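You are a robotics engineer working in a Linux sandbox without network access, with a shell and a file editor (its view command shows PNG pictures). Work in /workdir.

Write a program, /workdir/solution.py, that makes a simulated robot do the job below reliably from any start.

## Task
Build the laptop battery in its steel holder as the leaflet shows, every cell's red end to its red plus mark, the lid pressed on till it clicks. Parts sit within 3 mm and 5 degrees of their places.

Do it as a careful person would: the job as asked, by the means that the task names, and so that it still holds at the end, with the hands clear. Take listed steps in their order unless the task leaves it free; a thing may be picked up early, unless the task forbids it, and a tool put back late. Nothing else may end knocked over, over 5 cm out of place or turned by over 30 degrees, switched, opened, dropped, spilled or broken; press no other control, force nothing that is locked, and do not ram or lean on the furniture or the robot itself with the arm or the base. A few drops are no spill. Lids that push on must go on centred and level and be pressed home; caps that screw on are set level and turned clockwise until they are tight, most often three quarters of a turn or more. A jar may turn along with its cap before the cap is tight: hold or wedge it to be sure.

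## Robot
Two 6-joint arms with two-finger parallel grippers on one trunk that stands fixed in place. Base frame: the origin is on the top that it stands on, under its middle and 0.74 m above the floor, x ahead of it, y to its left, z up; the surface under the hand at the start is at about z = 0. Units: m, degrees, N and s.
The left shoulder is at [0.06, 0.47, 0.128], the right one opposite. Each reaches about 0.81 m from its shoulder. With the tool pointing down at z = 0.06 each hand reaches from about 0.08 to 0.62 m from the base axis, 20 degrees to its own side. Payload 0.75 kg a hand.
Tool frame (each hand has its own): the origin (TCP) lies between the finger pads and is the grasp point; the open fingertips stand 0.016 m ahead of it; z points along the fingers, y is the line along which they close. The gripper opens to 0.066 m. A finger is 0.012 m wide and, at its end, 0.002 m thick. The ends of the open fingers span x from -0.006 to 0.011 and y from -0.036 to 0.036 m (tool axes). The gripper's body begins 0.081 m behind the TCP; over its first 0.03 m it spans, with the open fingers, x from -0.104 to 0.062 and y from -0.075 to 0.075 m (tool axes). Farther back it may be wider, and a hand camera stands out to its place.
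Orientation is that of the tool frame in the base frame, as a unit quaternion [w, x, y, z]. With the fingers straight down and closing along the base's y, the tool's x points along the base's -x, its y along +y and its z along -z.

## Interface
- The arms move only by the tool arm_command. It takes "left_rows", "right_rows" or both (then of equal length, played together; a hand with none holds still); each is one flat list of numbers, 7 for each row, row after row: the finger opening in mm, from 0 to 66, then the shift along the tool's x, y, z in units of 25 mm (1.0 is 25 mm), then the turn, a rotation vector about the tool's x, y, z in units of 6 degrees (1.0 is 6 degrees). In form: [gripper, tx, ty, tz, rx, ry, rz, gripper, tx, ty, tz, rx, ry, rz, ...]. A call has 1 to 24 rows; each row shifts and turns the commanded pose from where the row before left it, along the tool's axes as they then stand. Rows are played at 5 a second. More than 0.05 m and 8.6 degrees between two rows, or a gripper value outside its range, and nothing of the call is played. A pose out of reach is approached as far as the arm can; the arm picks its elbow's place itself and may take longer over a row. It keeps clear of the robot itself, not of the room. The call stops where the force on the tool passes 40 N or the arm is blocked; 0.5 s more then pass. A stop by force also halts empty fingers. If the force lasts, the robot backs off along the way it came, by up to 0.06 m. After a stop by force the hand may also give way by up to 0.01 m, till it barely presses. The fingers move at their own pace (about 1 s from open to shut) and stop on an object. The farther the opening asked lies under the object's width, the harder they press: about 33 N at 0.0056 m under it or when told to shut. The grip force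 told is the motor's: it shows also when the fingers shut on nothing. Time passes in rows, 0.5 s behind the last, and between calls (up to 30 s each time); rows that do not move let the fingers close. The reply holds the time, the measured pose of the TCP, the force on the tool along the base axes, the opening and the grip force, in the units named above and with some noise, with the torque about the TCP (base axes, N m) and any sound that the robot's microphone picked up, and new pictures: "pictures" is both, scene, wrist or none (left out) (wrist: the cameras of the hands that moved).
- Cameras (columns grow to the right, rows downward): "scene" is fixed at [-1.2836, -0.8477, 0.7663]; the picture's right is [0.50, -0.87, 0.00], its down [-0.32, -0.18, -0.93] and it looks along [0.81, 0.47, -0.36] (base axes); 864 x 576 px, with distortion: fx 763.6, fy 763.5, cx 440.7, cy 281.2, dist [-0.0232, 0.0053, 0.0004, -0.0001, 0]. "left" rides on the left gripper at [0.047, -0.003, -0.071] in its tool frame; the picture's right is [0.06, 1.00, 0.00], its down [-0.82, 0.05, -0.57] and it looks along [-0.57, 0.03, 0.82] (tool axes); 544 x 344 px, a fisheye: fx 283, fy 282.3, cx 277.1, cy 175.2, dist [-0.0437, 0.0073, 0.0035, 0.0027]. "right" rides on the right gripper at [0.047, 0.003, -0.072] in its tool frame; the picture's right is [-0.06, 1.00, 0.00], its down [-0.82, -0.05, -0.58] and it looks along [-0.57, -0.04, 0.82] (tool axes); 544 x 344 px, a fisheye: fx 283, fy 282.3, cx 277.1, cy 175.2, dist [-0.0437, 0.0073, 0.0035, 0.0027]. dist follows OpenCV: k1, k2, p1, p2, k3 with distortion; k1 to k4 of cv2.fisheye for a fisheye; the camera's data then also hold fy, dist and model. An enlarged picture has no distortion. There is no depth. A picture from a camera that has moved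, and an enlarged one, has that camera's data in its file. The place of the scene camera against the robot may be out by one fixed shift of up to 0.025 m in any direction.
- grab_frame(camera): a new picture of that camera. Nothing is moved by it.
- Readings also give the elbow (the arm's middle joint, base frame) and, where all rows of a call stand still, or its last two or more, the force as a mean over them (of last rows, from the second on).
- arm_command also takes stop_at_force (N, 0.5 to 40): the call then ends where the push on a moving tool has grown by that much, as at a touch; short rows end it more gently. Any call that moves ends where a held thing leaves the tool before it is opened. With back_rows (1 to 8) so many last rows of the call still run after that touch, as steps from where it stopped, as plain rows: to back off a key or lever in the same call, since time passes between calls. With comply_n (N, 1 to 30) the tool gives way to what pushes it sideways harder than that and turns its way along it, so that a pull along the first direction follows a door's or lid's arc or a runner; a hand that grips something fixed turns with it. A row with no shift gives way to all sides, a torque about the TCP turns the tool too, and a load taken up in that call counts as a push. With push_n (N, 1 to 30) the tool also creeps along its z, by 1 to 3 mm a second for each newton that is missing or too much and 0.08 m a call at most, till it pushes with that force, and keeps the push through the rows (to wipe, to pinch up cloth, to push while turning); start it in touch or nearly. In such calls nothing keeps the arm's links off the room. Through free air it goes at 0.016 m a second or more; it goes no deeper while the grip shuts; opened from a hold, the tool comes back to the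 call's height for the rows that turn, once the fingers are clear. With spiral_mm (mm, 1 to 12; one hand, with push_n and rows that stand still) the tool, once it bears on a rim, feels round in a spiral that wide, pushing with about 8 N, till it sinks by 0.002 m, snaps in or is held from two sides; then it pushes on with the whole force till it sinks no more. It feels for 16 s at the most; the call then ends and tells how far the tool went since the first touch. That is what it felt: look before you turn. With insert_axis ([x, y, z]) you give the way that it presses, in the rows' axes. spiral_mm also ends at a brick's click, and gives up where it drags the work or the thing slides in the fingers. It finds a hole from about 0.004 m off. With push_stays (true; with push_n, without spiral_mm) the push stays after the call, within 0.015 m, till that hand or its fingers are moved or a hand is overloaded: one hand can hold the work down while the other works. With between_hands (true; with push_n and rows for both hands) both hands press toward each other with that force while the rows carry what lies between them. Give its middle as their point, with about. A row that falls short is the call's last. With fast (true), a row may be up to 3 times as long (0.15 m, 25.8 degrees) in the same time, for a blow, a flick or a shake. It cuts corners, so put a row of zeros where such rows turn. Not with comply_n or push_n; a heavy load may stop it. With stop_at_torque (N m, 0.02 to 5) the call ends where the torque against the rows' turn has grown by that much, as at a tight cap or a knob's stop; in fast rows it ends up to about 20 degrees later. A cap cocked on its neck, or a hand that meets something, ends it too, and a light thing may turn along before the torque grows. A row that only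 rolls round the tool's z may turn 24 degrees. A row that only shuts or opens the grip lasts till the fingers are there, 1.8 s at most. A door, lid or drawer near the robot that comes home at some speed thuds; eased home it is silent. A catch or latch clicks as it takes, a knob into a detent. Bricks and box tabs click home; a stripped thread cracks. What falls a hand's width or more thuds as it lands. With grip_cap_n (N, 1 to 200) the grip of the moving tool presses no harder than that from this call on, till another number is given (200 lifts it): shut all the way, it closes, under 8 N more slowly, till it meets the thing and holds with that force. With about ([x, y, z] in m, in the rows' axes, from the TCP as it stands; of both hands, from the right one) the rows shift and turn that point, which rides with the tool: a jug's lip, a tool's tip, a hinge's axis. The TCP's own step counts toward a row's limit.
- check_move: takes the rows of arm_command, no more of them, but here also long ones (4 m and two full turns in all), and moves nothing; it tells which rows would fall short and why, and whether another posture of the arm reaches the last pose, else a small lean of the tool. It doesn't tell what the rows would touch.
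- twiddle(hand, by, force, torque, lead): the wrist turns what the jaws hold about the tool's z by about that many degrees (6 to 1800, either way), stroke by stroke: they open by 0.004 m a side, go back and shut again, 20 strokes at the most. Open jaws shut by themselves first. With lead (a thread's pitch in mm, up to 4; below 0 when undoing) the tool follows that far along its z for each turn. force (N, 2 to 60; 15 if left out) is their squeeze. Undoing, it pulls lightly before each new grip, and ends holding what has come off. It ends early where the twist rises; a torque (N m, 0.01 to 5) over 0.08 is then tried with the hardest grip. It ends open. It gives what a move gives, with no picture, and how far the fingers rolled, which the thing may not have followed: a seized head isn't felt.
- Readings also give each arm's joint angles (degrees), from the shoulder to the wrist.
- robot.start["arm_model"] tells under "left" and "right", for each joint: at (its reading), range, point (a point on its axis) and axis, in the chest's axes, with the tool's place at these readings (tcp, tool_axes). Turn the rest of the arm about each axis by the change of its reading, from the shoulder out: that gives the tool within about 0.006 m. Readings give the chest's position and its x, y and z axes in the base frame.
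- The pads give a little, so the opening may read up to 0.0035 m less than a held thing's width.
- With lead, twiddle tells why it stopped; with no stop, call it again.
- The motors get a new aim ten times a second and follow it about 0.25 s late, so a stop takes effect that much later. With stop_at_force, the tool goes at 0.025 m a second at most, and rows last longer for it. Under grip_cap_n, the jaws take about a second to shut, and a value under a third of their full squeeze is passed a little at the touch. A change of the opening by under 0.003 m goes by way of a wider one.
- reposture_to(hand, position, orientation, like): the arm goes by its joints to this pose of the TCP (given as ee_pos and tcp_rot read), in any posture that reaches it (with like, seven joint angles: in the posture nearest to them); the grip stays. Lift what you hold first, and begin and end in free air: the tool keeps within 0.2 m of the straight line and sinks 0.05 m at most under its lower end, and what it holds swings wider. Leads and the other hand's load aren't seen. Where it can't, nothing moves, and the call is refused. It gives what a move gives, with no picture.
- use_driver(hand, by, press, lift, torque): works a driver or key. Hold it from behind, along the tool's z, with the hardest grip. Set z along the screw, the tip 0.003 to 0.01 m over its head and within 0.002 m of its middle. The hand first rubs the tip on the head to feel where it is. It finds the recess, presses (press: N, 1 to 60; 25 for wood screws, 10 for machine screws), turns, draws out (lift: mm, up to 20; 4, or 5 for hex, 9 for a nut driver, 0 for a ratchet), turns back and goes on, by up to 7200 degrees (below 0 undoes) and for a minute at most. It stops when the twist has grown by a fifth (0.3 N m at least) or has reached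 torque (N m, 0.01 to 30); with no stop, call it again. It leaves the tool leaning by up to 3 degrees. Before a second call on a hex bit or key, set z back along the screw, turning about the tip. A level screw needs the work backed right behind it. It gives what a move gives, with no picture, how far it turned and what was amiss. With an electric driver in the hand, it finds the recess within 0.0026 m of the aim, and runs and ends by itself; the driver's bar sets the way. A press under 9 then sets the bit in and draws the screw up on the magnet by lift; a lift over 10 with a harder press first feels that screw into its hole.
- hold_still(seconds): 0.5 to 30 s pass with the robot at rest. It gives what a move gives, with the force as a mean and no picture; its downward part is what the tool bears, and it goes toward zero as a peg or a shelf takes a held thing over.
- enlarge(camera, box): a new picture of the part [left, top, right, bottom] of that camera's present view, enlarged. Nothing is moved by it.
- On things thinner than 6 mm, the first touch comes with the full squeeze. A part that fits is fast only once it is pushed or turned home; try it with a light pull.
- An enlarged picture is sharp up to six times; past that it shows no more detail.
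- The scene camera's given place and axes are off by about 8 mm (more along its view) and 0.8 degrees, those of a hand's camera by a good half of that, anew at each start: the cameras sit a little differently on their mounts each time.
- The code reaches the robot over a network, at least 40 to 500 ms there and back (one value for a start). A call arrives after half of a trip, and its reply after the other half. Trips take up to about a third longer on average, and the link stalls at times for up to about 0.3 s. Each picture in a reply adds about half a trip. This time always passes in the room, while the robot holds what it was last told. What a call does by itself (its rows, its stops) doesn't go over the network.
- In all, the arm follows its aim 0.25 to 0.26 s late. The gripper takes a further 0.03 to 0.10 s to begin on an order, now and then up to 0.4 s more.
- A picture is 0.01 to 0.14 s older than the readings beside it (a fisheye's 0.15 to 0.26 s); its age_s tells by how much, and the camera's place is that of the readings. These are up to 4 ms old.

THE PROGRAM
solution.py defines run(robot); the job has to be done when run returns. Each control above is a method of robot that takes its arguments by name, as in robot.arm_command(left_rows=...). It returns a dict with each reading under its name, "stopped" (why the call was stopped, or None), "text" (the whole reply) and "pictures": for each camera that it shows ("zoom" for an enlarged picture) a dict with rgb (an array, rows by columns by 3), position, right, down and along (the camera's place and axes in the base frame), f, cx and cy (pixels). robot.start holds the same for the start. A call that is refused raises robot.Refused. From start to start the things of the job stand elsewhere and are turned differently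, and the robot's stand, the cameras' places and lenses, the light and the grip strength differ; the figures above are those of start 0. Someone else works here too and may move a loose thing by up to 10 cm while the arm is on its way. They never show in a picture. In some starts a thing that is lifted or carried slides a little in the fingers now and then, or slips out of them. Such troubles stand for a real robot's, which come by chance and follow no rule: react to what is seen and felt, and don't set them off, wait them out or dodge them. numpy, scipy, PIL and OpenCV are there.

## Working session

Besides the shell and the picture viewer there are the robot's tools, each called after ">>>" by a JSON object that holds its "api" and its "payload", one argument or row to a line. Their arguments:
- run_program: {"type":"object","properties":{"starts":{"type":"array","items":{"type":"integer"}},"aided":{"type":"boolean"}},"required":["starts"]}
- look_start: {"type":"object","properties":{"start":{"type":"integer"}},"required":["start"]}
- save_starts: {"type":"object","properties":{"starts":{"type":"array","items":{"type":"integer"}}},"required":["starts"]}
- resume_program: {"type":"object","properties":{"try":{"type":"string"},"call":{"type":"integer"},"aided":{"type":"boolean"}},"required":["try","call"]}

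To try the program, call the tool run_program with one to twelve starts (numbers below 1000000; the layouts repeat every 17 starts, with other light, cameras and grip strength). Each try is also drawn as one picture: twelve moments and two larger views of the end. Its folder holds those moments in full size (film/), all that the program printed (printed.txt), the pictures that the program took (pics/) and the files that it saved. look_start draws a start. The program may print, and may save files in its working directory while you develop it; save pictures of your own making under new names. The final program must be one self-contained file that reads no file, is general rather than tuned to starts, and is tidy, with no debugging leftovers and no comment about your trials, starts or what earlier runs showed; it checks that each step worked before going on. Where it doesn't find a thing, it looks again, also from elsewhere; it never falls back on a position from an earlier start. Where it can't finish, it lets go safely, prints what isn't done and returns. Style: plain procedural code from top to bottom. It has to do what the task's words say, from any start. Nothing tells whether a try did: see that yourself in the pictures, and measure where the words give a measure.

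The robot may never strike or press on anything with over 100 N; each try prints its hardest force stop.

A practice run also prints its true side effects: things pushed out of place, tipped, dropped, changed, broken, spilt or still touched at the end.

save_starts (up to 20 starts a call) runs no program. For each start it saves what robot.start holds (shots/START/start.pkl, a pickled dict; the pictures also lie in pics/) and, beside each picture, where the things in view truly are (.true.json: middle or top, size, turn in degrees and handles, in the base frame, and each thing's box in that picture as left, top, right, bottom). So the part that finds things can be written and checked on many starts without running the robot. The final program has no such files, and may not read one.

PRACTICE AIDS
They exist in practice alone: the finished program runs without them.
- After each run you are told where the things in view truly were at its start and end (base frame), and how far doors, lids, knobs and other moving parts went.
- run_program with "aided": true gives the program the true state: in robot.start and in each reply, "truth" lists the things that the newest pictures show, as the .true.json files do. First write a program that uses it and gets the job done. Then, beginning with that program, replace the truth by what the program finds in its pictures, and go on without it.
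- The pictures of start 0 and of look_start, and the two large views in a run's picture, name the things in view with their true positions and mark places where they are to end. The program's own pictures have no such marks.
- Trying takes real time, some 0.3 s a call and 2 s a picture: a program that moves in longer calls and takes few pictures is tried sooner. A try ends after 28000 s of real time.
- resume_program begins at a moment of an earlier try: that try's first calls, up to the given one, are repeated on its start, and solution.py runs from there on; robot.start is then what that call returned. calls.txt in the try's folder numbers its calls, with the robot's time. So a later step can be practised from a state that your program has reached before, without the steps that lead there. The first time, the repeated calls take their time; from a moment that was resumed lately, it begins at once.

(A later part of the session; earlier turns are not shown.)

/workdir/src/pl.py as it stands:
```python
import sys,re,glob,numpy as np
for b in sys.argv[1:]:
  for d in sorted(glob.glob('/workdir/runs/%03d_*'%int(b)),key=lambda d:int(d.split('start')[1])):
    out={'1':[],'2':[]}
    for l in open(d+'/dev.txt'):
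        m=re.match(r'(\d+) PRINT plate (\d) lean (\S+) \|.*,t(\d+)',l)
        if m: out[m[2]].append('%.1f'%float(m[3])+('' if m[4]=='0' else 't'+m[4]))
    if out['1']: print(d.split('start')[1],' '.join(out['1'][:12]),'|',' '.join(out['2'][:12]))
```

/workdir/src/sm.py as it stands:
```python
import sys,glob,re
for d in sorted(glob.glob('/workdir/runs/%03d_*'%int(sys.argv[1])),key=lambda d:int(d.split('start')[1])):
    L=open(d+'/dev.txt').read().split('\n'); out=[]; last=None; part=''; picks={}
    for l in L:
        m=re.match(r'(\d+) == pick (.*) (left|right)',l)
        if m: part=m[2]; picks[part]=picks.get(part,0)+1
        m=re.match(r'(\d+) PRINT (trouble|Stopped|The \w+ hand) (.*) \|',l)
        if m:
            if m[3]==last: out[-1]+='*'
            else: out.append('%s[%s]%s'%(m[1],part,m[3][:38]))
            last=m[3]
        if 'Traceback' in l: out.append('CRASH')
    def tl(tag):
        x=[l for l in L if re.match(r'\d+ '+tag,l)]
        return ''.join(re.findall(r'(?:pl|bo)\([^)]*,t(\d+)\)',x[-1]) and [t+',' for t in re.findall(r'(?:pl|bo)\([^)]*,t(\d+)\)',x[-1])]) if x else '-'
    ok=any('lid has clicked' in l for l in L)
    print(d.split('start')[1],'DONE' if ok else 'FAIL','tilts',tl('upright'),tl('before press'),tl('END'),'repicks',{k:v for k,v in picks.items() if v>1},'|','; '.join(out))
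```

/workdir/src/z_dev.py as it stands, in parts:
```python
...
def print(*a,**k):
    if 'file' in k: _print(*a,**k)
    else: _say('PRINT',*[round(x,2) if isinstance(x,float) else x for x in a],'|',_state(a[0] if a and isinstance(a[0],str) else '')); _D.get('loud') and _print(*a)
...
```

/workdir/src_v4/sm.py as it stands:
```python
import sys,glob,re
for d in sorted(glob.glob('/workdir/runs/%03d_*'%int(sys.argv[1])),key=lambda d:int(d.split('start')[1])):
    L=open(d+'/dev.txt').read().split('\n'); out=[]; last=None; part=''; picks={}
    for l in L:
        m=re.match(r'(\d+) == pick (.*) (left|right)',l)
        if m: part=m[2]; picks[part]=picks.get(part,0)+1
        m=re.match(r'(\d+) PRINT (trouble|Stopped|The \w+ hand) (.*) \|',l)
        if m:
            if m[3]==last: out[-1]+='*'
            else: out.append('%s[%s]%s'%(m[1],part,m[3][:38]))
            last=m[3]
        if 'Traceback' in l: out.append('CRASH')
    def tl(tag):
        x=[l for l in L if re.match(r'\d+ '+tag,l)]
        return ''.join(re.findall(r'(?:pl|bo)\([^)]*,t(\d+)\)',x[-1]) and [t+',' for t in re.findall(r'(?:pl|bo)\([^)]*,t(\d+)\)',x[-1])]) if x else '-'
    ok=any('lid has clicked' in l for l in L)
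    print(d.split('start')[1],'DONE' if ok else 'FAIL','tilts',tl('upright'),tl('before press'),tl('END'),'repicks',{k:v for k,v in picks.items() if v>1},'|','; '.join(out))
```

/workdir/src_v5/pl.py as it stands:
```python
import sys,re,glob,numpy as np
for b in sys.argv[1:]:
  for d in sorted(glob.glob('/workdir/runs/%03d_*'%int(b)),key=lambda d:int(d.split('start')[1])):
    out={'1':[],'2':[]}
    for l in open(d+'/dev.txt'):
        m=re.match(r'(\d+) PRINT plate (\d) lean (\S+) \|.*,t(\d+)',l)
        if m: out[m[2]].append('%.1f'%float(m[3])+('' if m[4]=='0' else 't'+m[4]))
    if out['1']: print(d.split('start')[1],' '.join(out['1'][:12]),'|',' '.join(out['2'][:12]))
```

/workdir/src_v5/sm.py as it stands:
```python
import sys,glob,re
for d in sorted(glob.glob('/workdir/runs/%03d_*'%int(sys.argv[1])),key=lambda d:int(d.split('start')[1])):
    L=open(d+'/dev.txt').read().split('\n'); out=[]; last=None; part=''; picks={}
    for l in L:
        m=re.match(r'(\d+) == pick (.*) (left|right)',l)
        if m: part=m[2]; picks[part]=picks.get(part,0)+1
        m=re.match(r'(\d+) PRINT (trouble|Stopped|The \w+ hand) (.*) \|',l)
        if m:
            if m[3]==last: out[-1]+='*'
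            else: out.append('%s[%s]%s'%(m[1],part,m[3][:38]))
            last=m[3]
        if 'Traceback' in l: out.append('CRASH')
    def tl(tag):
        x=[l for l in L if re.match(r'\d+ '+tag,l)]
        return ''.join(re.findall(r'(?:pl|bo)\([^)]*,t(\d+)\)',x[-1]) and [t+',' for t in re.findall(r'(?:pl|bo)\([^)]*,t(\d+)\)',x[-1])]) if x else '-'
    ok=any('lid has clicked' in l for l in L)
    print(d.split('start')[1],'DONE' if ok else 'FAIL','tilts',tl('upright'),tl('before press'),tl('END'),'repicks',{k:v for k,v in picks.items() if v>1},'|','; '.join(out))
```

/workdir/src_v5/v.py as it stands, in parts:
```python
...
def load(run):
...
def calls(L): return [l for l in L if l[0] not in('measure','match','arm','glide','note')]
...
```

>>> {"api": "run_program", "payload": {
  "starts": [34,35,36,37,38,39,40,41,42,43,44,45],
  "aided": true
}}

```text
start 34: the program ran to its end; ended at 711 s after 467 calls; force stops 0; side effects: none; picture: runs/032_start34/film.png
truly, at the start (base frame, m): steel battery holder middle [0.151, 0.02, 0.009], turned -74.0 degrees; lower battery shell middle [-0.009, -0.273, 0.006], turned -90.0 degrees; contact plate middle [0.189, -0.157, 0.014], turned -95.0 degrees; contact plate middle [0.186, -0.197, 0.014], turned -95.0 degrees; protection board middle [0.181, -0.285, 0.013], turned -95.0 degrees; lithium cell middle [0.052, 0.328, 0.014], turned -8.0 degrees; lithium cell middle [0.045, 0.279, 0.014], turned 172.0 degrees; lithium cell middle [0.039, 0.229, 0.014], turned -8.0 degrees; lithium cell middle [0.151, 0.315, 0.014], turned -8.0 degrees; lithium cell middle [0.144, 0.265, 0.014], turned -8.0 degrees; lithium cell middle [0.138, 0.216, 0.014], turned 172.0 degrees; battery lid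 middle [0.076, -0.241, 0.007], turned -86.0 degrees; cell rack middle [0.095, 0.272, 0.004], turned -98.0 degrees; slotted parts rack middle [0.182, -0.245, 0.007], turned -95.0 degrees; leaflet middle [0.415, -0.091, 0.133], turned -102.0 degrees
truly, at the end (base frame, m): steel battery holder middle [0.208, 0.021, 0.009], turned -74.0 degrees; lower battery shell middle [0.208, 0.02, 0.018], turned -74.0 degrees; contact plate middle [0.194, 0.054, 0.023], turned -74.0 degrees; contact plate middle [0.213, -0.015, 0.023], turned -74.0 degrees; protection board middle [0.23, 0.026, 0.022], turned -74.0 degrees; lithium cell middle [0.052, 0.328, 0.014], turned -8.0 degrees; lithium cell middle [0.045, 0.279, 0.014], turned 172.0 degrees; lithium cell middle [0.039, 0.229, 0.014], turned -8.0 degrees; lithium cell middle [0.151, 0.315, 0.014], turned -8.0 degrees; lithium cell middle [0.144, 0.265, 0.014], turned -8.0 degrees; lithium cell middle [0.138, 0.216, 0.014], turned 172.0 degrees; battery lid middle [0.076, -0.241, 0.007], turned -86.0 degrees; slotted parts rack middle [0.179, -0.252, 0.007], turned -94.0 degrees; cell rack middle [0.095, 0.272, 0.004], turned -98.0 degrees; leaflet middle [0.415, -0.091, 0.133], turned -102.0 degrees

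start 35: the program ran to its end; ended at 1273 s after 965 calls; force stops 0; side effects: none; picture: runs/032_start35/film.png
truly, at the start (base frame, m): steel battery holder middle [0.178, -0.045, 0.009], turned 78.0 degrees; lower battery shell middle [0.251, 0.23, 0.006], turned 87.0 degrees; contact plate middle [0.004, 0.109, 0.014], turned 98.0 degrees; contact plate middle [-0.002, 0.149, 0.014], turned 98.0 degrees; protection board middle [-0.017, 0.235, 0.013], turned 98.0 degrees; lithium cell middle [0.199, -0.37, 0.014], turned 164.0 degrees; lithium cell middle [0.212, -0.322, 0.014], turned -16.0 degrees; lithium cell middle [0.226, -0.274, 0.014], turned 164.0 degrees; lithium cell middle [0.103, -0.343, 0.014], turned 164.0 degrees; lithium cell middle [0.116, -0.295, 0.014], turned 164.0 degrees; lithium cell middle [0.129, -0.247, 0.014], turned -16.0 degrees; battery lid middle [0.165, 0.234, 0.007], turned 90.0 degrees; cell rack middle [0.164, -0.309, 0.004], turned 74.0 degrees
truly, at the end (base frame, m): steel battery holder middle [0.178, -0.045, 0.009], turned 78.0 degrees; lower battery shell middle [0.178, -0.046, 0.018], turned 78.0 degrees; contact plate middle [0.19, -0.012, 0.022], turned 79.0 degrees; protection board middle [0.157, -0.041, 0.022], turned 78.0 degrees; lithium cell middle [0.193, -0.049, 0.023], turned 78.0 degrees; lithium cell middle [0.187, 0.026, 0.023], turned 78.0 degrees; lithium cell middle [0.208, 0.022, 0.023], turned 78.0 degrees; lithium cell middle [0.172, -0.045, 0.023], turned 78.0 degrees; battery lid middle [0.178, -0.046, 0.028], turned 78.0 degrees; cell rack middle [0.169, -0.292, 0.004], turned 68.0 degrees; slotted parts rack middle [-0.007, 0.202, 0.007], turned 98.0 degrees

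start 36: the program ran to its end; ended at 1492 s after 1058 calls; force stops 0; side effects: none; picture: runs/032_start36/film.png
truly, at the start (base frame, m): steel battery holder middle [0.138, 0.007, 0.009], turned -99.0 degrees; lower battery shell middle [-0.004, -0.28, 0.006], turned -93.0 degrees; contact plate middle [0.185, -0.191, 0.014], turned -88.0 degrees; contact plate middle [0.187, -0.231, 0.014], turned -88.0 degrees; protection board middle [0.193, -0.319, 0.013], turned -88.0 degrees; lithium cell middle [0.091, 0.339, 0.014], turned -6.0 degrees; lithium cell middle [0.085, 0.289, 0.014], turned 174.0 degrees; lithium cell middle [0.08, 0.239, 0.014], turned -6.0 degrees; lithium cell middle [0.19, 0.328, 0.014], turned -6.0 degrees; lithium cell middle [0.185, 0.278, 0.014], turned -6.0 degrees; lithium cell middle [0.179, 0.228, 0.014], turned 174.0 degrees; battery lid middle [0.084, -0.275, 0.007], turned -89.0 degrees; cell rack middle [0.135, 0.284, 0.004], turned -96.0 degrees; slotted parts rack middle [0.189, -0.279, 0.007], turned -88.0 degrees; leaflet middle [0.355, -0.067, 0.133], turned -87.0 degrees
truly, at the end (base frame, m): steel battery holder middle [0.138, 0.007, 0.009], turned -99.0 degrees; lower battery shell middle [0.138, 0.008, 0.018], turned -99.0 degrees; contact plate middle [0.139, 0.044, 0.022], turned -99.0 degrees; contact plate middle [0.126, -0.027, 0.022], turned -99.0 degrees; protection board middle [0.159, 0.004, 0.022], turned -99.0 degrees; lithium cell middle [0.134, 0.081, 0.023], turned -99.0 degrees; lithium cell middle [0.122, 0.011, 0.023], turned -99.0 degrees; lithium cell middle [0.144, 0.006, 0.023], turned -100.0 degrees; lithium cell middle [0.111, -0.061, 0.023], turned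 -99.0 degrees; lithium cell middle [0.155, 0.077, 0.023], turned -99.0 degrees; lithium cell middle [0.131, -0.064, 0.023], turned -99.0 degrees; battery lid middle [0.138, 0.008, 0.028], turned -99.0 degrees; slotted parts rack middle [0.185, -0.284, 0.007], turned -88.0 degrees; cell rack middle [0.134, 0.263, 0.004], turned -91.0 degrees; leaflet middle [0.355, -0.067, 0.133], turned -87.0 degrees

start 37: the program ran to its end; ended at 1832 s after 1053 calls; force stops 0; side effects: none; picture: runs/032_start37/film.png
truly, at the start (base frame, m): steel battery holder middle [0.142, 0.008, 0.009], turned -76.0 degrees; lower battery shell middle [-0.023, -0.226, 0.006], turned -91.0 degrees; contact plate middle [0.217, -0.163, 0.014], turned -91.0 degrees; contact plate middle [0.217, -0.203, 0.014], turned -91.0 degrees; protection board middle [0.218, -0.291, 0.013], turned -91.0 degrees; lithium cell middle [0.085, 0.324, 0.014], turned -7.0 degrees; lithium cell middle [0.079, 0.274, 0.014], turned 173.0 degrees; lithium cell middle [0.074, 0.224, 0.014], turned -7.0 degrees; lithium cell middle [0.185, 0.312, 0.014], turned -7.0 degrees; lithium cell middle [0.179, 0.262, 0.014], turned -7.0 degrees; lithium cell middle [0.173, 0.213, 0.014], turned 173.0 degrees; battery lid middle [0.106, -0.284, 0.007], turned -96.0 degrees; cell rack middle [0.129, 0.268, 0.004], turned -97.0 degrees; slotted parts rack middle [0.216, -0.251, 0.007], turned -91.0 degrees; leaflet middle [0.387, -0.05, 0.133], turned -85.0 degrees
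truly, at the end (base frame, m): steel battery holder middle [0.142, 0.008, 0.009], turned -76.0 degrees; lower battery shell middle [0.142, 0.008, 0.018], turned -76.0 degrees; contact plate middle [0.129, 0.041, 0.022], turned -76.0 degrees; contact plate middle [0.147, -0.029, 0.022], turned -76.0 degrees; protection board middle [0.164, 0.012, 0.022], turned -76.0 degrees; lithium cell middle [0.109, 0.073, 0.023], turned -76.0 degrees; lithium cell middle [0.127, 0.004, 0.023], turned -76.0 degrees; lithium cell middle [0.148, 0.01, 0.023], turned -76.0 degrees; lithium cell middle [0.144, -0.066, 0.023], turned -76.0 degrees; lithium cell middle [0.131, 0.078, 0.023], turned -76.0 degrees; lithium cell middle [0.165, -0.061, 0.023], turned -76.0 degrees; battery lid middle [0.142, 0.008, 0.028], turned -76.0 degrees; slotted parts rack middle [0.212, -0.258, 0.007], turned -91.0 degrees; cell rack middle [0.129, 0.27, 0.004], turned -97.0 degrees; leaflet middle [0.387, -0.05, 0.133], turned -85.0 degrees

start 38: the program ran to its end; ended at 556 s after 358 calls; force stops 0; side effects: none; picture: runs/032_start38/film.png
truly, at the start (base frame, m): steel battery holder middle [0.145, 0.018, 0.009], turned -74.0 degrees; lower battery shell middle [-0.003, -0.273, 0.006], turned -84.0 degrees; contact plate middle [0.208, -0.221, 0.014], turned -74.0 degrees; contact plate middle [0.219, -0.259, 0.014], turned -74.0 degrees; protection board middle [0.246, -0.343, 0.013], turned -74.0 degrees; lithium cell middle [0.105, 0.336, 0.014], turned -21.0 degrees; lithium cell middle [0.086, 0.289, 0.014], turned 159.0 degrees; lithium cell middle [0.068, 0.243, 0.014], turned -21.0 degrees; lithium cell middle [0.198, 0.299, 0.014], turned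 -21.0 degrees; lithium cell middle [0.18, 0.253, 0.014], turned -21.0 degrees; lithium cell middle [0.161, 0.206, 0.014], turned 159.0 degrees; battery lid middle [0.099, -0.29, 0.007], turned -90.0 degrees; leaflet middle [0.438, -0.034, 0.133], turned -99.0 degrees; cell rack middle [0.133, 0.271, 0.004], turned -111.0 degrees; slotted parts rack middle [0.232, -0.305, 0.007], turned -74.0 degrees
truly, at the end (base frame, m): steel battery holder middle [0.145, 0.018, 0.009], turned -74.0 degrees; lower battery shell middle [0.144, 0.018, 0.018], turned -74.0 degrees; contact plate middle [0.222, 0.047, 0.002], turned -69.0 degrees; contact plate middle [0.219, -0.261, 0.014], turned -74.0 degrees; protection board middle [0.246, -0.345, 0.013], turned -74.0 degrees; lithium cell middle [0.105, 0.336, 0.014], turned -21.0 degrees; lithium cell middle [0.086, 0.289, 0.014], turned 159.0 degrees; lithium cell middle [0.068, 0.243, 0.014], turned -21.0 degrees; lithium cell middle [0.198, 0.299, 0.014], turned -21.0 degrees; lithium cell middle [0.18, 0.253, 0.014], turned -21.0 degrees; lithium cell middle [0.161, 0.206, 0.014], turned 159.0 degrees; battery lid middle [0.099, -0.29, 0.007], turned -90.0 degrees; slotted parts rack middle [0.232, -0.307, 0.007], turned -74.0 degrees; cell rack middle [0.133, 0.271, 0.004], turned -111.0 degrees; leaflet middle [0.438, -0.034, 0.133], turned -99.0 degrees

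start 39: the program ran to its end; ended at 1862 s after 1311 calls; force stops 0; side effects: none; picture: runs/032_start39/film.png
truly, at the start (base frame, m): steel battery holder middle [0.129, 0.031, 0.009], turned -89.0 degrees; lower battery shell middle [0.002, -0.3, 0.006], turned -89.0 degrees; contact plate middle [0.225, -0.195, 0.014], turned -99.0 degrees; contact plate middle [0.218, -0.235, 0.014], turned -99.0 degrees; protection board middle [0.207, -0.322, 0.013], turned -99.0 degrees; lithium cell middle [0.002, 0.343, 0.014], turned 1.0 degrees; lithium cell middle [0.003, 0.293, 0.014], turned -179.0 degrees; lithium cell middle [0.004, 0.243, 0.014], turned 1.0 degrees; lithium cell middle [0.102, 0.345, 0.014], turned 1.0 degrees; lithium cell middle [0.103, 0.295, 0.014], turned 1.0 degrees; lithium cell middle [0.104, 0.245, 0.014], turned -179.0 degrees; battery lid middle [0.112, -0.256, 0.007], turned -89.0 degrees; leaflet middle [0.381, -0.01, 0.133], turned -87.0 degrees; slotted parts rack middle [0.211, -0.282, 0.007], turned -99.0 degrees; cell rack middle [0.053, 0.294, 0.004], turned -89.0 degrees
truly, at the end (base frame, m): steel battery holder middle [0.129, 0.031, 0.009], turned -89.0 degrees; lower battery shell middle [0.129, 0.03, 0.018], turned -89.0 degrees; contact plate middle [0.124, 0.066, 0.022], turned -89.0 degrees; contact plate middle [0.125, -0.006, 0.022], turned -89.0 degrees; protection board middle [0.151, 0.031, 0.022], turned -89.0 degrees; lithium cell middle [0.112, 0.03, 0.023], turned -89.0 degrees; lithium cell middle [0.133, 0.102, 0.023], turned -89.0 degrees; lithium cell middle [0.137, -0.041, 0.023], turned -89.0 degrees; lithium cell middle [0.112, 0.101, 0.023], turned -89.0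 degrees; lithium cell middle [0.115, -0.042, 0.023], turned -88.0 degrees; lithium cell middle [0.135, 0.03, 0.023], turned -88.0 degrees; battery lid middle [0.129, 0.03, 0.028], turned -89.0 degrees; slotted parts rack middle [0.207, -0.289, 0.007], turned -99.0 degrees; cell rack middle [0.055, 0.259, 0.004], turned -89.0 degrees; leaflet middle [0.381, -0.01, 0.133], turned -87.0 degrees

start 40: the program ran to its end; ended at 1381 s after 966 calls; force stops 0; side effects: none; picture: runs/032_start40/film.png
truly, at the start (base frame, m): steel battery holder middle [0.122, 0.022, 0.009], turned -87.0 degrees; lower battery shell middle [-0.007, -0.288, 0.006], turned -77.0 degrees; contact plate middle [0.235, -0.227, 0.014], turned -103.0 degrees; contact plate middle [0.226, -0.266, 0.014], turned -103.0 degrees; protection board middle [0.208, -0.353, 0.013], turned -103.0 degrees; lithium cell middle [0.024, 0.341, 0.014], turned -6.0 degrees; lithium cell middle [0.019, 0.292, 0.014], turned 174.0 degrees; lithium cell middle [0.013, 0.242, 0.014], turned -6.0 degrees; lithium cell middle [0.124, 0.33, 0.014], turned -6.0 degrees; lithium cell middle [0.118, 0.281, 0.014], turned -6.0 degrees; lithium cell middle [0.113, 0.231, 0.014], turned 174.0 degrees; battery lid middle [0.11, -0.259, 0.007], turned -91.0 degrees; leaflet middle [0.368, 0.051, 0.133], turned -79.0 degrees; slotted parts rack middle [0.215, -0.313, 0.007], turned -103.0 degrees; cell rack middle [0.068, 0.286, 0.004], turned -96.0 degrees
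truly, at the end (base frame, m): steel battery holder middle [0.122, 0.022, 0.009], turned -87.0 degrees; lower battery shell middle [0.121, 0.022, 0.018], turned -87.0 degrees; contact plate middle [0.115, 0.057, 0.022], turned -88.0 degrees; contact plate middle [0.118, -0.014, 0.022], turned -88.0 degrees; protection board middle [0.143, 0.023, 0.022], turned -87.0 degrees; lithium cell middle [0.101, 0.093, 0.023], turned -87.0 degrees; lithium cell middle [0.108, -0.05, 0.023], turned -87.0 degrees; lithium cell middle [0.127, 0.022, 0.023], turned -88.0 degrees; lithium cell middle [0.105, 0.021, 0.023], turned -88.0 degrees; lithium cell middle [0.124, 0.093, 0.023], turned -87.0 degrees; lithium cell middle [0.131, -0.05, 0.023], turned -87.0 degrees; battery lid middle [0.121, 0.022, 0.028], turned -87.0 degrees; slotted parts rack middle [0.212, -0.317, 0.007], turned -103.0 degrees; cell rack middle [0.063, 0.267, 0.004], turned -91.0 degrees; leaflet middle [0.368, 0.051, 0.133], turned -79.0 degrees

start 41: the program ran to its end; ended at 854 s after 584 calls; force stops 0; side effects: none; picture: runs/032_start41/film.png
truly, at the start (base frame, m): steel battery holder middle [0.147, 0.021, 0.009], turned -71.0 degrees; lower battery shell middle [0.0, -0.171, 0.006], turned -92.0 degrees; contact plate middle [0.209, -0.161, 0.014], turned -85.0 degrees; contact plate middle [0.212, -0.201, 0.014], turned -85.0 degrees; protection board middle [0.222, -0.288, 0.013], turned -85.0 degrees; lithium cell middle [0.115, 0.313, 0.014], turned 5.0 degrees; lithium cell middle [0.119, 0.263, 0.014], turned -175.0 degrees; lithium cell middle [0.123, 0.214, 0.014], turned 5.0 degrees; lithium cell middle [0.215, 0.322, 0.014], turned 5.0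 degrees; lithium cell middle [0.219, 0.272, 0.014], turned 5.0 degrees; lithium cell middle [0.223, 0.222, 0.014], turned -175.0 degrees; battery lid middle [0.125, -0.26, 0.007], turned -90.0 degrees; leaflet middle [0.411, -0.115, 0.133], turned -78.0 degrees; slotted parts rack middle [0.216, -0.249, 0.007], turned -85.0 degrees; cell rack middle [0.169, 0.268, 0.004], turned -85.0 degrees
truly, at the end (base frame, m): steel battery holder middle [0.147, 0.021, 0.009], turned -71.0 degrees; lower battery shell middle [0.146, 0.021, 0.018], turned -71.0 degrees; contact plate middle [0.129, 0.054, 0.022], turned -71.0 degrees; contact plate middle [0.154, -0.014, 0.023], turned -71.0 degrees; protection board middle [0.167, 0.028, 0.022], turned -71.0 degrees; lithium cell middle [0.115, 0.313, 0.014], turned 5.0 degrees; lithium cell middle [0.119, 0.263, 0.014], turned -175.0 degrees; lithium cell middle [0.152, 0.024, 0.026], turned -71.0 degrees; lithium cell middle [0.215, 0.322, 0.014], turned 5.0 degrees; lithium cell middle [0.219, 0.272, 0.014], turned 5.0 degrees; lithium cell middle [0.176, -0.044, 0.023], turned -71.0 degrees; battery lid middle [0.125, -0.26, 0.007], turned -90.0 degrees; cell rack middle [0.169, 0.268, 0.004], turned -85.0 degrees; slotted parts rack middle [0.212, -0.257, 0.007], turned -85.0 degrees; leaflet middle [0.411, -0.115, 0.133], turned -78.0 degrees

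start 42: the program ran to its end; ended at 597 s after 364 calls; force stops 0; side effects: none; picture: runs/032_start42/film.png
truly, at the start (base frame, m): steel battery holder middle [0.152, 0.014, 0.009], turned -96.0 degrees; lower battery shell middle [-0.014, -0.284, 0.006], turned -90.0 degrees; contact plate middle [0.189, -0.2, 0.014], turned -68.0 degrees; contact plate middle [0.204, -0.237, 0.014], turned -68.0 degrees; protection board middle [0.239, -0.318, 0.013], turned -68.0 degrees; lithium cell middle [0.052, 0.335, 0.014], turned 5.0 degrees; lithium cell middle [0.056, 0.286, 0.014], turned -175.0 degrees; lithium cell middle [0.06, 0.236, 0.014], turned 5.0 degrees; lithium cell middle [0.151, 0.344, 0.014], turned 5.0 degrees; lithium cell middle [0.156, 0.294, 0.014], turned 5.0 degrees; lithium cell middle [0.16, 0.244, 0.014], turned -175.0 degrees; battery lid middle [0.087, -0.284, 0.007], turned -91.0 degrees; slotted parts rack middle [0.222, -0.282, 0.007], turned -68.0 degrees; cell rack middle [0.106, 0.29, 0.004], turned -85.0 degrees; leaflet middle [0.407, -0.081, 0.133], turned -91.0 degrees
truly, at the end (base frame, m): steel battery holder middle [0.152, 0.014, 0.009], turned -96.0 degrees; lower battery shell middle [0.151, 0.013, 0.018], turned -96.0 degrees; contact plate middle [0.149, 0.049, 0.023], turned -96.0 degrees; contact plate middle [0.142, -0.022, 0.023], turned -95.0 degrees; protection board middle [0.161, -0.228, 0.011], turned -91.0 degrees; lithium cell middle [0.052, 0.335, 0.014], turned 5.0 degrees; lithium cell middle [0.056, 0.286, 0.014], turned -175.0 degrees; lithium cell middle [0.06, 0.236, 0.014], turned 5.0 degrees; lithium cell middle [0.151, 0.344, 0.014], turned 5.0 degrees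; lithium cell middle [0.156, 0.294, 0.014], turned 5.0 degrees; lithium cell middle [0.16, 0.244, 0.014], turned -175.0 degrees; battery lid middle [0.087, -0.284, 0.007], turned -91.0 degrees; slotted parts rack middle [0.219, -0.289, 0.007], turned -67.0 degrees; cell rack middle [0.106, 0.29, 0.004], turned -85.0 degrees; leaflet middle [0.407, -0.081, 0.133], turned -91.0 degrees

start 43: the program ran to its end; ended at 1665 s after 945 calls; force stops 0; side effects: none; picture: runs/032_start43/film.png
truly, at the start (base frame, m): steel battery holder middle [0.165, -0.052, 0.009], turned 113.0 degrees; lower battery shell middle [0.25, 0.254, 0.006], turned 90.0 degrees; contact plate middle [0.004, 0.128, 0.014], turned 98.0 degrees; contact plate middle [-0.001, 0.168, 0.014], turned 98.0 degrees; protection board middle [-0.015, 0.255, 0.013], turned 98.0 degrees; lithium cell middle [0.179, -0.374, 0.014], turned 166.0 degrees; lithium cell middle [0.191, -0.325, 0.014], turned -14.0 degrees; lithium cell middle [0.203, -0.277, 0.014], turned 166.0 degrees; lithium cell middle [0.082, -0.35, 0.014], turned 166.0 degrees; lithium cell middle [0.094, -0.301, 0.014], turned 166.0 degrees; lithium cell middle [0.106, -0.253, 0.014], turned -14.0 degrees; battery lid middle [0.1, 0.246, 0.007], turned 83.0 degrees; cell rack middle [0.142, -0.313, 0.004], turned 76.0 degrees
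truly, at the end (base frame, m): steel battery holder middle [0.165, -0.052, 0.009], turned 113.0 degrees; lower battery shell middle [0.165, -0.052, 0.018], turned 113.0 degrees; contact plate middle [0.156, -0.017, 0.022], turned 112.0 degrees; protection board middle [0.145, -0.06, 0.022], turned 113.0 degrees; lithium cell middle [0.18, -0.045, 0.023], turned 113.0 degrees; lithium cell middle [0.132, 0.013, 0.023], turned 113.0 degrees; lithium cell middle [0.152, 0.021, 0.023], turned 113.0 degrees; lithium cell middle [0.159, -0.054, 0.023], turned 113.0 degrees; battery lid middle [0.165, -0.052, 0.028], turned 113.0 degrees; cell rack middle [0.152, -0.28, 0.004], turned 74.0 degrees; slotted parts rack middle [-0.007, 0.221, 0.007], turned 97.0 degrees

start 44: the program ran to its end; ended at 1920 s after 1700 calls; force stops 0; side effects: bp shell is still touched; picture: runs/032_start44/film.png
truly, at the start (base frame, m): steel battery holder middle [0.157, 0.023, 0.009], turned -81.0 degrees; lower battery shell middle [-0.008, -0.247, 0.006], turned -101.0 degrees; contact plate middle [0.296, -0.18, 0.014], turned -89.0 degrees; contact plate middle [0.296, -0.22, 0.014], turned -89.0 degrees; protection board middle [0.3, -0.308, 0.013], turned -89.0 degrees; lithium cell middle [0.056, 0.313, 0.014], turned -2.0 degrees; lithium cell middle [0.054, 0.263, 0.014], turned 178.0 degrees; lithium cell middle [0.052, 0.213, 0.014], turned -2.0 degrees; lithium cell middle [0.156, 0.31, 0.014], turned -2.0 degrees; lithium cell middle [0.154, 0.26, 0.014], turned -2.0 degrees; lithium cell middle [0.152, 0.21, 0.014], turned 178.0 degrees; battery lid middle [0.162, -0.28, 0.007], turned -108.0 degrees; leaflet middle [0.398, 0.121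, 0.133], turned -100.0 degrees; slotted parts rack middle [0.297, -0.268, 0.007], turned -89.0 degrees; cell rack middle [0.104, 0.262, 0.004], turned -92.0 degrees
truly, at the end (base frame, m): steel battery holder middle [0.091, 0.009, 0.009], turned -82.0 degrees; lower battery shell middle [0.092, 0.008, 0.026], turned -82.0 degrees; contact plate middle [0.296, -0.18, 0.014], turned -89.0 degrees; contact plate middle [0.296, -0.22, 0.014], turned -89.0 degrees; protection board middle [0.3, -0.308, 0.013], turned -89.0 degrees; lithium cell middle [0.056, 0.313, 0.014], turned -2.0 degrees; lithium cell middle [0.054, 0.263, 0.014], turned 178.0 degrees; lithium cell middle [0.052, 0.213, 0.014], turned -2.0 degrees; lithium cell middle [0.156, 0.31, 0.014], turned -2.0 degrees; lithium cell middle [0.154, 0.26, 0.014], turned -2.0 degrees; lithium cell middle [0.152, 0.21, 0.014], turned 178.0 degrees; battery lid middle [0.162, -0.28, 0.007], turned -108.0 degrees; cell rack middle [0.104, 0.262, 0.004], turned -92.0 degrees; leaflet middle [0.398, 0.121, 0.133], turned -100.0 degrees; slotted parts rack middle [0.297, -0.268, 0.007], turned -89.0 degrees
CRASH

start 45: the program ran to its end; ended at 1450 s after 1082 calls; force stops 0; side effects: none; picture: runs/032_start45/film.png
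truly, at the start (base frame, m): steel battery holder middle [0.143, 0.021, 0.009], turned -101.0 degrees; lower battery shell middle [-0.023, -0.292, 0.006], turned -93.0 degrees; contact plate middle [0.2, -0.211, 0.014], turned -88.0 degrees; contact plate middle [0.201, -0.251, 0.014], turned -88.0 degrees; protection board middle [0.208, -0.339, 0.013], turned -88.0 degrees; lithium cell middle [0.037, 0.333, 0.014], turned 3.0 degrees; lithium cell middle [0.04, 0.283, 0.014], turned -177.0 degrees; lithium cell middle [0.042, 0.234, 0.014], turned 3.0 degrees; lithium cell middle [0.137, 0.339, 0.014], turned 3.0 degrees; lithium cell middle [0.14, 0.289, 0.014], turned 3.0 degrees; lithium cell middle [0.142, 0.239, 0.014], turned -177.0 degrees; battery lid middle [0.064, -0.242, 0.007], turned -91.0 degrees; leaflet middle [0.42, 0.025, 0.133], turned -69.0 degrees; slotted parts rack middle [0.203, -0.299, 0.007], turned -88.0 degrees; cell rack middle [0.09, 0.286, 0.004], turned -87.0 degrees
truly, at the end (base frame, m): steel battery holder middle [0.143, 0.021, 0.009], turned -101.0 degrees; lower battery shell middle [0.143, 0.021, 0.018], turned -101.0 degrees; contact plate middle [0.145, 0.057, 0.022], turned -101.0 degrees; contact plate middle [0.132, -0.013, 0.022], turned -101.0 degrees; protection board middle [0.164, 0.017, 0.022], turned -101.0 degrees; lithium cell middle [0.141, 0.095, 0.023], turned -101.0 degrees; lithium cell middle [0.113, -0.046, 0.023], turned -101.0 degrees; lithium cell middle [0.149, 0.02, 0.023], turned -101.0 degrees; lithium cell middle [0.127, 0.024, 0.023], turned -101.0 degrees; lithium cell middle [0.163, 0.091, 0.023], turned -101.0 degrees; lithium cell middle [0.135, -0.05, 0.023], turned -101.0 degrees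; battery lid middle [0.143, 0.021, 0.028], turned -101.0 degrees; slotted parts rack middle [0.202, -0.302, 0.007], turned -88.0 degrees; cell rack middle [0.089, 0.262, 0.004], turned -85.0 degrees; leaflet middle [0.42, 0.025, 0.133], turned -69.0 degrees
```

```bash
cd /workdir/src; python3 sm.py 32 | cut -c1-420; python3 pl.py 32
```

```text
34 FAIL tilts - - 0,0,7, repicks {'board': 2} | 11[]the holder is not where it was seen; 305[board]board is not where it was seen; 374[board]board is not in its seat; 397[board]board was not found***
35 DONE tilts 0,0,0, 0,0,0, 0,0,2, repicks {'shell': 2, 'cell 1': 2, 'cell 2': 2} | 58[shell]shell is not where it was seen; 320[cell 1]cell 1 was not gripped
36 DONE tilts 0,0,0, 0,0,1, 0,0,7, repicks {'cell 2': 2, 'cell 6': 2} | 
37 DONE tilts 0,0,0, 0,0,0, 0,0,2, repicks {'cell 1': 2, 'cell 2': 2, 'cell 4': 3} | 
38 FAIL tilts - -  repicks {'shell': 2, 'plate 1': 6} | 77[shell]stopped in row 6 (right hand): the hel; 169[plate 1]stopped in row 19 (right hand): the he; 206[plate 1]plate 1 was not gripped****
39 DONE tilts 0,0,1, 0,0,1, 0,0,2, repicks {'cell 3': 2, 'cell 4': 2} | 
40 DONE tilts 0,0,1, 0,0,1, 0,0,2, repicks {'cell 4': 2} | 478[cell 4]stopped in row 1 (left hand): the held
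41 FAIL tilts - - 9,0,7, repicks {'cell 2': 7} | 511[cell 2]stopped in row 7 (left hand): the held; 527[cell 2]cell 2 is not where it was seen****
42 FAIL tilts - - 0,0, repicks {} | 247[board]stopped in row 15 (right hand): the he; 271[board]board was not found****
43 DONE tilts 0,0,1, 0,0,1, 0,0,2, repicks {'board': 2} | 224[board]board is not where it was seen
44 FAIL tilts - -  repicks {} | 12[]the holder is not where it was seen; 539[shell]shell does not go in**; CRASH
45 DONE tilts 0,0,1, 0,0,2, 0,0,3, repicks {} | 
34 0.4 1.4t8 1.7t8 1.7t7 0.9t5 0.7t4 -0.6 1.7t8 1.9t8 1.3t6 0.8t4 0.4t3 | 0.3
35 0.3 0.1 -2.0t9 -2.0t9 -1.6t7 -0.2t2 0.5 0.4 0.5 | 0.1 -0.1 -0.0 -0.2 0.3
36 1.6t6 1.3t6 1.6t6 1.0t3 -0.1 -0.3 -0.9 -0.2 -2.0t9 -2.0t9 -1.3t6 -0.7t4 | 0.6 0.2 0.4 0.1 0.2
37 0.2 -0.7 -0.0 -0.0 -0.0 | 0.1 -0.3 -0.1 -1.6t7 -1.5t7 -1.1t6 -0.8t4 0.4 0.4 0.2
39 0.4 2.1t9 2.0t9 1.8t7 1.5t6 -0.5 -0.4 -0.3 -0.0 0.3 0.1 | 2.0t9 1.9t9 1.0t4 -0.3 -0.4 -0.3 -0.2 -1.4t7 -1.2t7 -0.9t5 -1.0t5 -1.0t5
40 -0.5 -0.4 0.1 0.1 0.4 | 0.2 -0.1 0.1 -0.1 0.1
41 0.5 -0.4 | -2.3t9 -2.3t9 -2.1t9 -1.8t8 -1.3t6 1.1t4 1.3t6 1.4t6 1.4t5 0.9t4 -0.2 -0.2
42 0.5 -0.4 | 0.3
43 0.5 -0.0 0.2 0.2 0.4 | -0.1 -0.1 -0.0 -0.2 -0.3
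45 2.3t9 2.4t9 2.2t9 1.9t7 1.2t5 0.9t4 -0.3 1.8t8 2.0t8 1.3t5 1.0t5 -0.4 | -0.7 -0.2 -0.0 -0.2 -0.0 -0.0
```

```bash
cd /workdir/src && cat sl.py; python3 -W ignore sl.py 32 | cut -c1-300; for s in 38 42; do echo == $s; grep -v "measure\|match" ../runs/032_start$s/dev.txt | grep -v "TEXT None" | cut -c1-200 | sed -n 1,60p | tail -n +3 | head -42; done
```

```text
# in-hand corrections larger than usual, and drops
import sys,re,glob
for d in sorted(glob.glob('/workdir/runs/%03d_*'%int(sys.argv[1])),key=lambda d:int(d.split('start')[1])):
    out=[]; held=False
    for l in open(d+'/dev.txt'):
        m=re.match(r'(\d+) == pick (.*) (left|right)',l)
        if m: part=m[2]; held=False; first=True
        m=re.match(r'(\d+) glide \d+ steps h=(\S+)',l)
        if m: h=m[2]
        m=re.match(r'(\d+) opening \((\S+),\) (\S+)',l)
        if m: held=m[2]=='0'; w=float(m[3]); hh=h
        m=re.match(r'(\d+) measure (.*) 1 (\S+) \[(.*)\]',l)
        if m and held and m[2]==part:
            x=[float(v) for v in m[4].split()]
            if max(map(abs,x[:3]))>2 or max(map(abs,x[3:]))>4 or float(m[3])<.36: out.append('%s %s s%s %s'%(m[1],part[0]+part[-1],m[3][1:],','.join('%.0f'%v for v in x)))
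        if 'TEXT stopped' in l: out.append('%s DROP %s (h%s w%.1f)'%(l.split()[0],part,hh,w)); held=False
    print(d.split('start')[1],'; '.join(out))
34 89 sl s.95 -1,0,-3,0,-0,0; 144 p1 s.35 -0,-1,-0,0,-0,-0; 199 p2 s.30 0,-0,0,0,0,0; 202 p2 s.25 -0,1,0,-0,0,-0; 342 bd s.78 -2,0,0,-0,0,0
35 
36 
37 132 p1 s.29 -0,2,0,-0,-0,-0; 187 p2 s.29 0,1,0,0,0,0; 327 c1 s.85 -0,-0,0,-0,-6,-0; 362 c1 s.79 -3,0,-2,0,6,0; 365 c1 s.78 5,-0,-3,0,3,-0; 683 c4 s.85 -0,0,1,-0,-5,-0
38 77 DROP shell (h0.3 w53.8); 119 sl s.95 0,0,-4,0,-0,0; 169 DROP plate 1 (h0.2 w2.7)
39 139 p1 s.33 -0,-0,0,0,-0,-0; 142 p1 s.29 -0,1,0,0,-0,0; 195 p2 s.29 -0,-0,0,0,-0,-0; 198 p2 s.19 -0,0,0,-0,-0,-0; 218 p2 s.17 -0,0,0,0,-0,0; 247 p2 s.17 -0,-0,0,-0,0,-0
40 136 p1 s.29 -0,1,-0,-0,-0,-0; 193 p2 s.26 -0,1,-0,-0,-0,-0; 196 p2 s.15 0,0,0,0,-0,-0; 478 DROP cell 4 (h0.4 w16.9)
41 80 sl s.97 -0,0,-2,0,-0,-0; 197 p2 s.30 0,1,0,-0,0,-0; 511 DROP cell 2 (h0.3 w17.1)
42 247 DROP board (h-0.5 w5.4)
43 261 bd s.81 -2,-0,0,0,-0,-0
44 1583 sl s.98 0,-0,-4,0,-0,-0
45 
== 38
55 == pick shell right roll 0 d=215 t= 109.7
74 glide 15 steps h=0.3 [ 0.7  0.6  0.3  0.1 -0.1 -0. ] [-1.   0.5  1.3]
76 opening (0,) 53.8 21.4
78 opening (66,) 65.9 0.1
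92 == pick shell right roll 0 d=236 t= 170.2
111 glide 15 steps h=-0.1 [-0.7  0.3 -0.1 -0.1 -0.1 -0.1] [-0.6  1.2  1. ]
113 opening (0,) 53.8 21.2
138 glide 19 steps h=-0.2 [ 0.5  0.4 -0.2 -0.9 -0.6 -0. ] [ 0.3 -0.7  8.5]
140 opening (66,) 65.9 0.1
143 PRINT shell seated 0.97 [-0.7 -0.1 -0.3  0.5  0.1 -0. ] 0.1 | (-0,-1,z18,t0)
143 == pick plate 1 right roll 0 d=292 t= 236.6
165 glide 16 steps h=0.2 [-0.2 -0.9  0.2 -0.2 -0.7  0.2] [-0.2  0.1  0.6]
167 opening (0,) 2.7 22.5
170 opening (30,) 30.0 0.1
182 == pick plate 1 right roll 0 d=290 t= 296.0
204 glide 16 steps h=-0.4 [-0.4  0.5 -0.4  0.3 -0.   0. ] [0.  0.3 1.1]
206 opening (0,) 0.0 17.4
206 PRINT trouble plate 1 was not gripped | 
207 opening (30,) 30.0 0.0
219 == pick plate 1 right roll 0 d=290 t= 349.9
242 glide 17 steps h=-1.0 [-1.1  0.5 -1.   0.6 -0.  -0.2] [0.5 0.6 0.8]
244 opening (0,) 0.0 17.1
244 PRINT trouble plate 1 was not gripped | 
245 opening (30,) 30.0 0.0
257 == pick plate 1 right roll 0 d=290 t= 406.5
279 glide 16 steps h=0.1 [-0.9 -0.5  0.1  0.4 -0.3 -0.1] [-0.2  0.5  1. ]
281 opening (0,) 0.0 17.3
281 PRINT trouble plate 1 was not gripped | 
282 opening (30,) 30.0 0.1
294 == pick plate 1 right roll 0 d=290 t= 461.2
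316 glide 16 steps h=-0.8 [-0.5  0.2 -0.8  0.9 -0.5  0. ] [-0.6  0.9  0.1]
318 opening (0,) 0.0 17.8
318 PRINT trouble plate 1 was not gripped | 
319 opening (30,) 30.0 0.0
331 == pick plate 1 right roll 0 d=290 t= 514.9
353 glide 16 steps h=-0.8 [ 0.1 -0.3 -0.8 -0.  -0.2 -0.1] [-0.1 -0.5  0.4]
355 opening (0,) 0.0 17.0
355 PRINT trouble plate 1 was not gripped | 
356 opening (30,) 30.0 0.0
357 PRINT Stopped, as plate 1 was not gripped. Not done: plate 1, plate 2, board, cell 1, cell 2, cell 3, cell 4, cell 5, cell 6, lid, pressing the lid on | 
358 END sh(-0,-1,z18,t0) pl pl bo ce ce ce ce ce ce li
== 42
54 == pick shell right roll 0 d=201 t= 109.4
74 glide 16 steps h=0.2 [ 0.2  0.4  0.2 -0.4 -0.6 -0. ] [-0.6  0.1  0.2]
76 opening (0,) 54.1 20.8
102 glide 20 steps h=0.6 [ 0.1  0.4  0.6  1.4 -1.  -0. ] [ 0.  -1.9  8.6]
104 opening (66,) 66.0 0.1
108 PRINT shell seated 0.97 [-0.1 -0.2 -0.5  0.2  0.  -0. ] -0.4 | (0,-1,z18,t0)
108 == pick plate 1 right roll 0 d=302 t= 180.5
130 glide 17 steps h=0.1 [ 0.1 -0.5  0.1  0.6 -0.4 -0.1] [-0.1  0.9  1. ]
132 opening (0,) 2.7 21.4
159 glide 21 steps h=0.7 [-0.3  0.7  0.6  0.9 -1.1  0.5] [ 0.2 -0.7  6.3]
161 opening (30,) 29.8 0.0
165 PRINT plate 1 seated 0.9 [-0.1 -0.5 -0.4 -0.4  2.5  0.1] -0.1 | (0,-2,z23,t0)
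165 PRINT plate 1 lean 0.5 | (0,-2,z23,t0)
165 == pick plate 2 right roll 0 d=276 t= 251.0
188 glide 18 steps h=-0.7 [ 0.  -0.2 -0.7  1.  -1.3 -0. ] [0.1 0.9 1.1]
190 opening (0,) 2.7 21.2
216 glide 20 steps h=-0.4 [-0.3 -0.7 -0.4  0.4 -0.8  0.2] [ 1.2 -0.2  4.4]
218 opening (30,) 29.6 0.0
222 PRINT plate 2 seated 0.88 [-0.2 -0.5 -0.4 -0.5  2.   0.3] -0.2 | (1,-1,z23,t0)
222 PRINT plate 1 lean -0.4 | (1,-2,z23,t0)
222 PRINT plate 2 lean 0.3 | (1,-1,z23,t0)
222 == pick board right roll 0 d=235 t= 322.3
243 glide 15 steps h=-0.5 [ 0.4 -0.4 -0.5  0.8 -1.7  0.1] [ 1.2 -0.3  0.5]
245 opening (0,) 5.4 20.9
248 opening (22,) 21.9 0.2
271 PRINT trouble board was not found | 
294 PRINT trouble board was not found | 
317 PRINT trouble board was not found | 
340 PRINT trouble board was not found | 
363 PRINT trouble board was not found | 
363 PRINT Stopped, as board was not found. Not done: board, cell 1, cell 2, cell 3, cell 4, cell 5, cell 6, lid, pressing the lid on | 
364 END sh(1,-1,z18,t0) pl(1,-2,z23,t0) pl(1,-1,z23,t0) bo ce ce ce ce ce ce li
```

```bash
cd /workdir/src && for d in ../runs/026_* ../runs/030_* ../runs/032_*; do echo -n "$(basename $d) $(grep 'opening (0,)' $d/dev.txt | head -3 | awk '{printf "%s ",$5}') drops $(grep -c 'TEXT stopped' $d/dev.txt);  "; done; echo; cat > dr.py <<'EOF'
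from v import *
for d in sorted(sum((glob.glob('/workdir/runs/%03d_*'%int(a)) for a in sys.argv[1:]),[])):
    run='%d:%s'%(int(os.path.basename(d)[:3]),d.split('start')[1]); C=calls(load(run)); tg=None
    for n,(t,k,r) in enumerate(C):
        if t!='arm_command': continue
        side='left' if 'left_rows' in k else 'right'
        if k.get('grip_cap_n')==200 and k[side+'_rows'][0]==0: tg=r; 
        if r['stopped'] and 'held' in r['stopped']:
            print(run,n,'w%.1f'%(1000*tg[side+'_opening']),r['stopped'][:18],'of',len(k[side+'_rows'])//7,'dt %.1f'%(r['time_s']-tg['time_s']),(1000*(np.array(r[side+'_ee_pos'])-tg[side+'_ee_pos'])).round(),'op',r[side+'_opening'],r[side+'_grip_force'],r.get('heard'))
EOF
python3 -W ignore dr.py 26 30 32
```

```text
026_start17 30.7 30.8 31.1  drops 1;  026_start18 24.2 24.0 24.7  drops 0;  026_start19 33.1 32.6 32.9  drops 2;  026_start20 29.2 28.6 29.1  drops 1;  026_start21 22.4 22.2 22.2  drops 0;  026_start22 33.1 32.8 2.8  drops 3;  026_start23 33.1 32.6 32.8  drops 0;  026_start24 32.8 32.9  drops 0;  026_start25 22.4 21.6 21.7  drops 0;  026_start26 33.2 33.4 33.2  drops 0;  026_start27 26.0 25.4 25.8  drops 1;  026_start28 27.8 28.1 28.0  drops 3;  030_start22 33.2 33.2 32.9  drops 1;  030_start23 32.9 33.2 33.1  drops 0;  030_start25 27.5 28.7 27.8  drops 0;  030_start26 32.7 33.4 33.3  drops 0;  032_start34 30.7 30.8 31.1  drops 0;  032_start35 23.1 22.9 23.0  drops 0;  032_start36 20.5 21.2 21.0  drops 0;  032_start37 32.9 33.1 32.5  drops 0;  032_start38 21.4 21.2 22.5  drops 2;  032_start39 32.2 33.0 33.2  drops 0;  032_start40 33.2 32.8 33.1  drops 1;  032_start41 32.6 32.7 33.1  drops 1;  032_start42 20.8 21.4 21.2  drops 1;  032_start43 33.4 33.3 33.3  drops 0;  032_start44 32.6  drops 0;  032_start45 32.8 32.9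 32.6  drops 0;  
26:17 660 w17.1 stopped in row 7 ( of 7 dt 2.3 [ 1. -4. 26.] op 0.0 24.2 None
26:19 567 w17.1 stopped in row 1 ( of 24 dt 3.5 [ 1. -2. 26.] op 0.0 25.9 None
26:19 674 w17.1 stopped in row 24  of 24 dt 7.9 [ -40. -175.   62.] op 0.0 25.6 None
26:20 80 w53.9 stopped in row 6 ( of 12 dt 10.9 [207. 185.  54.] op 0.0 0.1 None
26:22 80 w53.9 stopped in row 11  of 11 dt 3.0 [-1. 52. 11.] op 0.0 23.0 None
26:22 141 w53.9 stopped in row 2 ( of 2 dt 39.6 [106. 307.  21.] op 0.0064 2.4 None
26:22 435 w2.6 stopped in row 4 ( of 4 dt 110.6 [-92. 230.  58.] op 0.0 25.6 None
26:27 304 w17.1 stopped in row 1 ( of 6 dt 9.3 [  26. -172.   63.] op 0.0 20.8 None
26:28 420 w16.9 stopped in row 10  of 24 dt 4.8 [ 15. -23.  64.] op 0.0 22.4 None
26:28 455 w15.9 stopped in row 5 ( of 7 dt 1.6 [ 0. -2.  9.] op 0.0 21.9 None
26:28 492 w16.1 stopped in row 5 ( of 7 dt 1.7 [ 0. -1.  9.] op 0.0 21.8 None
30:22 560 w17.1 stopped in row 8 ( of 24 dt 4.6 [ 90. -47.  67.] op 0.0 25.7 None
32:38 77 w53.8 stopped in row 6 ( of 6 dt 2.9 [-2. 23. 13.] op 0.0 14.7 None
32:38 169 w2.7 stopped in row 19  of 19 dt 6.8 [-74. 274.  63.] op 0.0 17.0 None
32:40 478 w16.9 stopped in row 1 ( of 24 dt 3.0 [ 1. -3. 27.] op 0.0 25.5 None
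32:41 511 w17.1 stopped in row 7 ( of 7 dt 2.8 [-0. -1. 17.] op 0.0 26.1 None
32:42 247 w5.4 stopped in row 15  of 24 dt 5.6 [-75. 125.  58.] op 0.0 16.3 None
```

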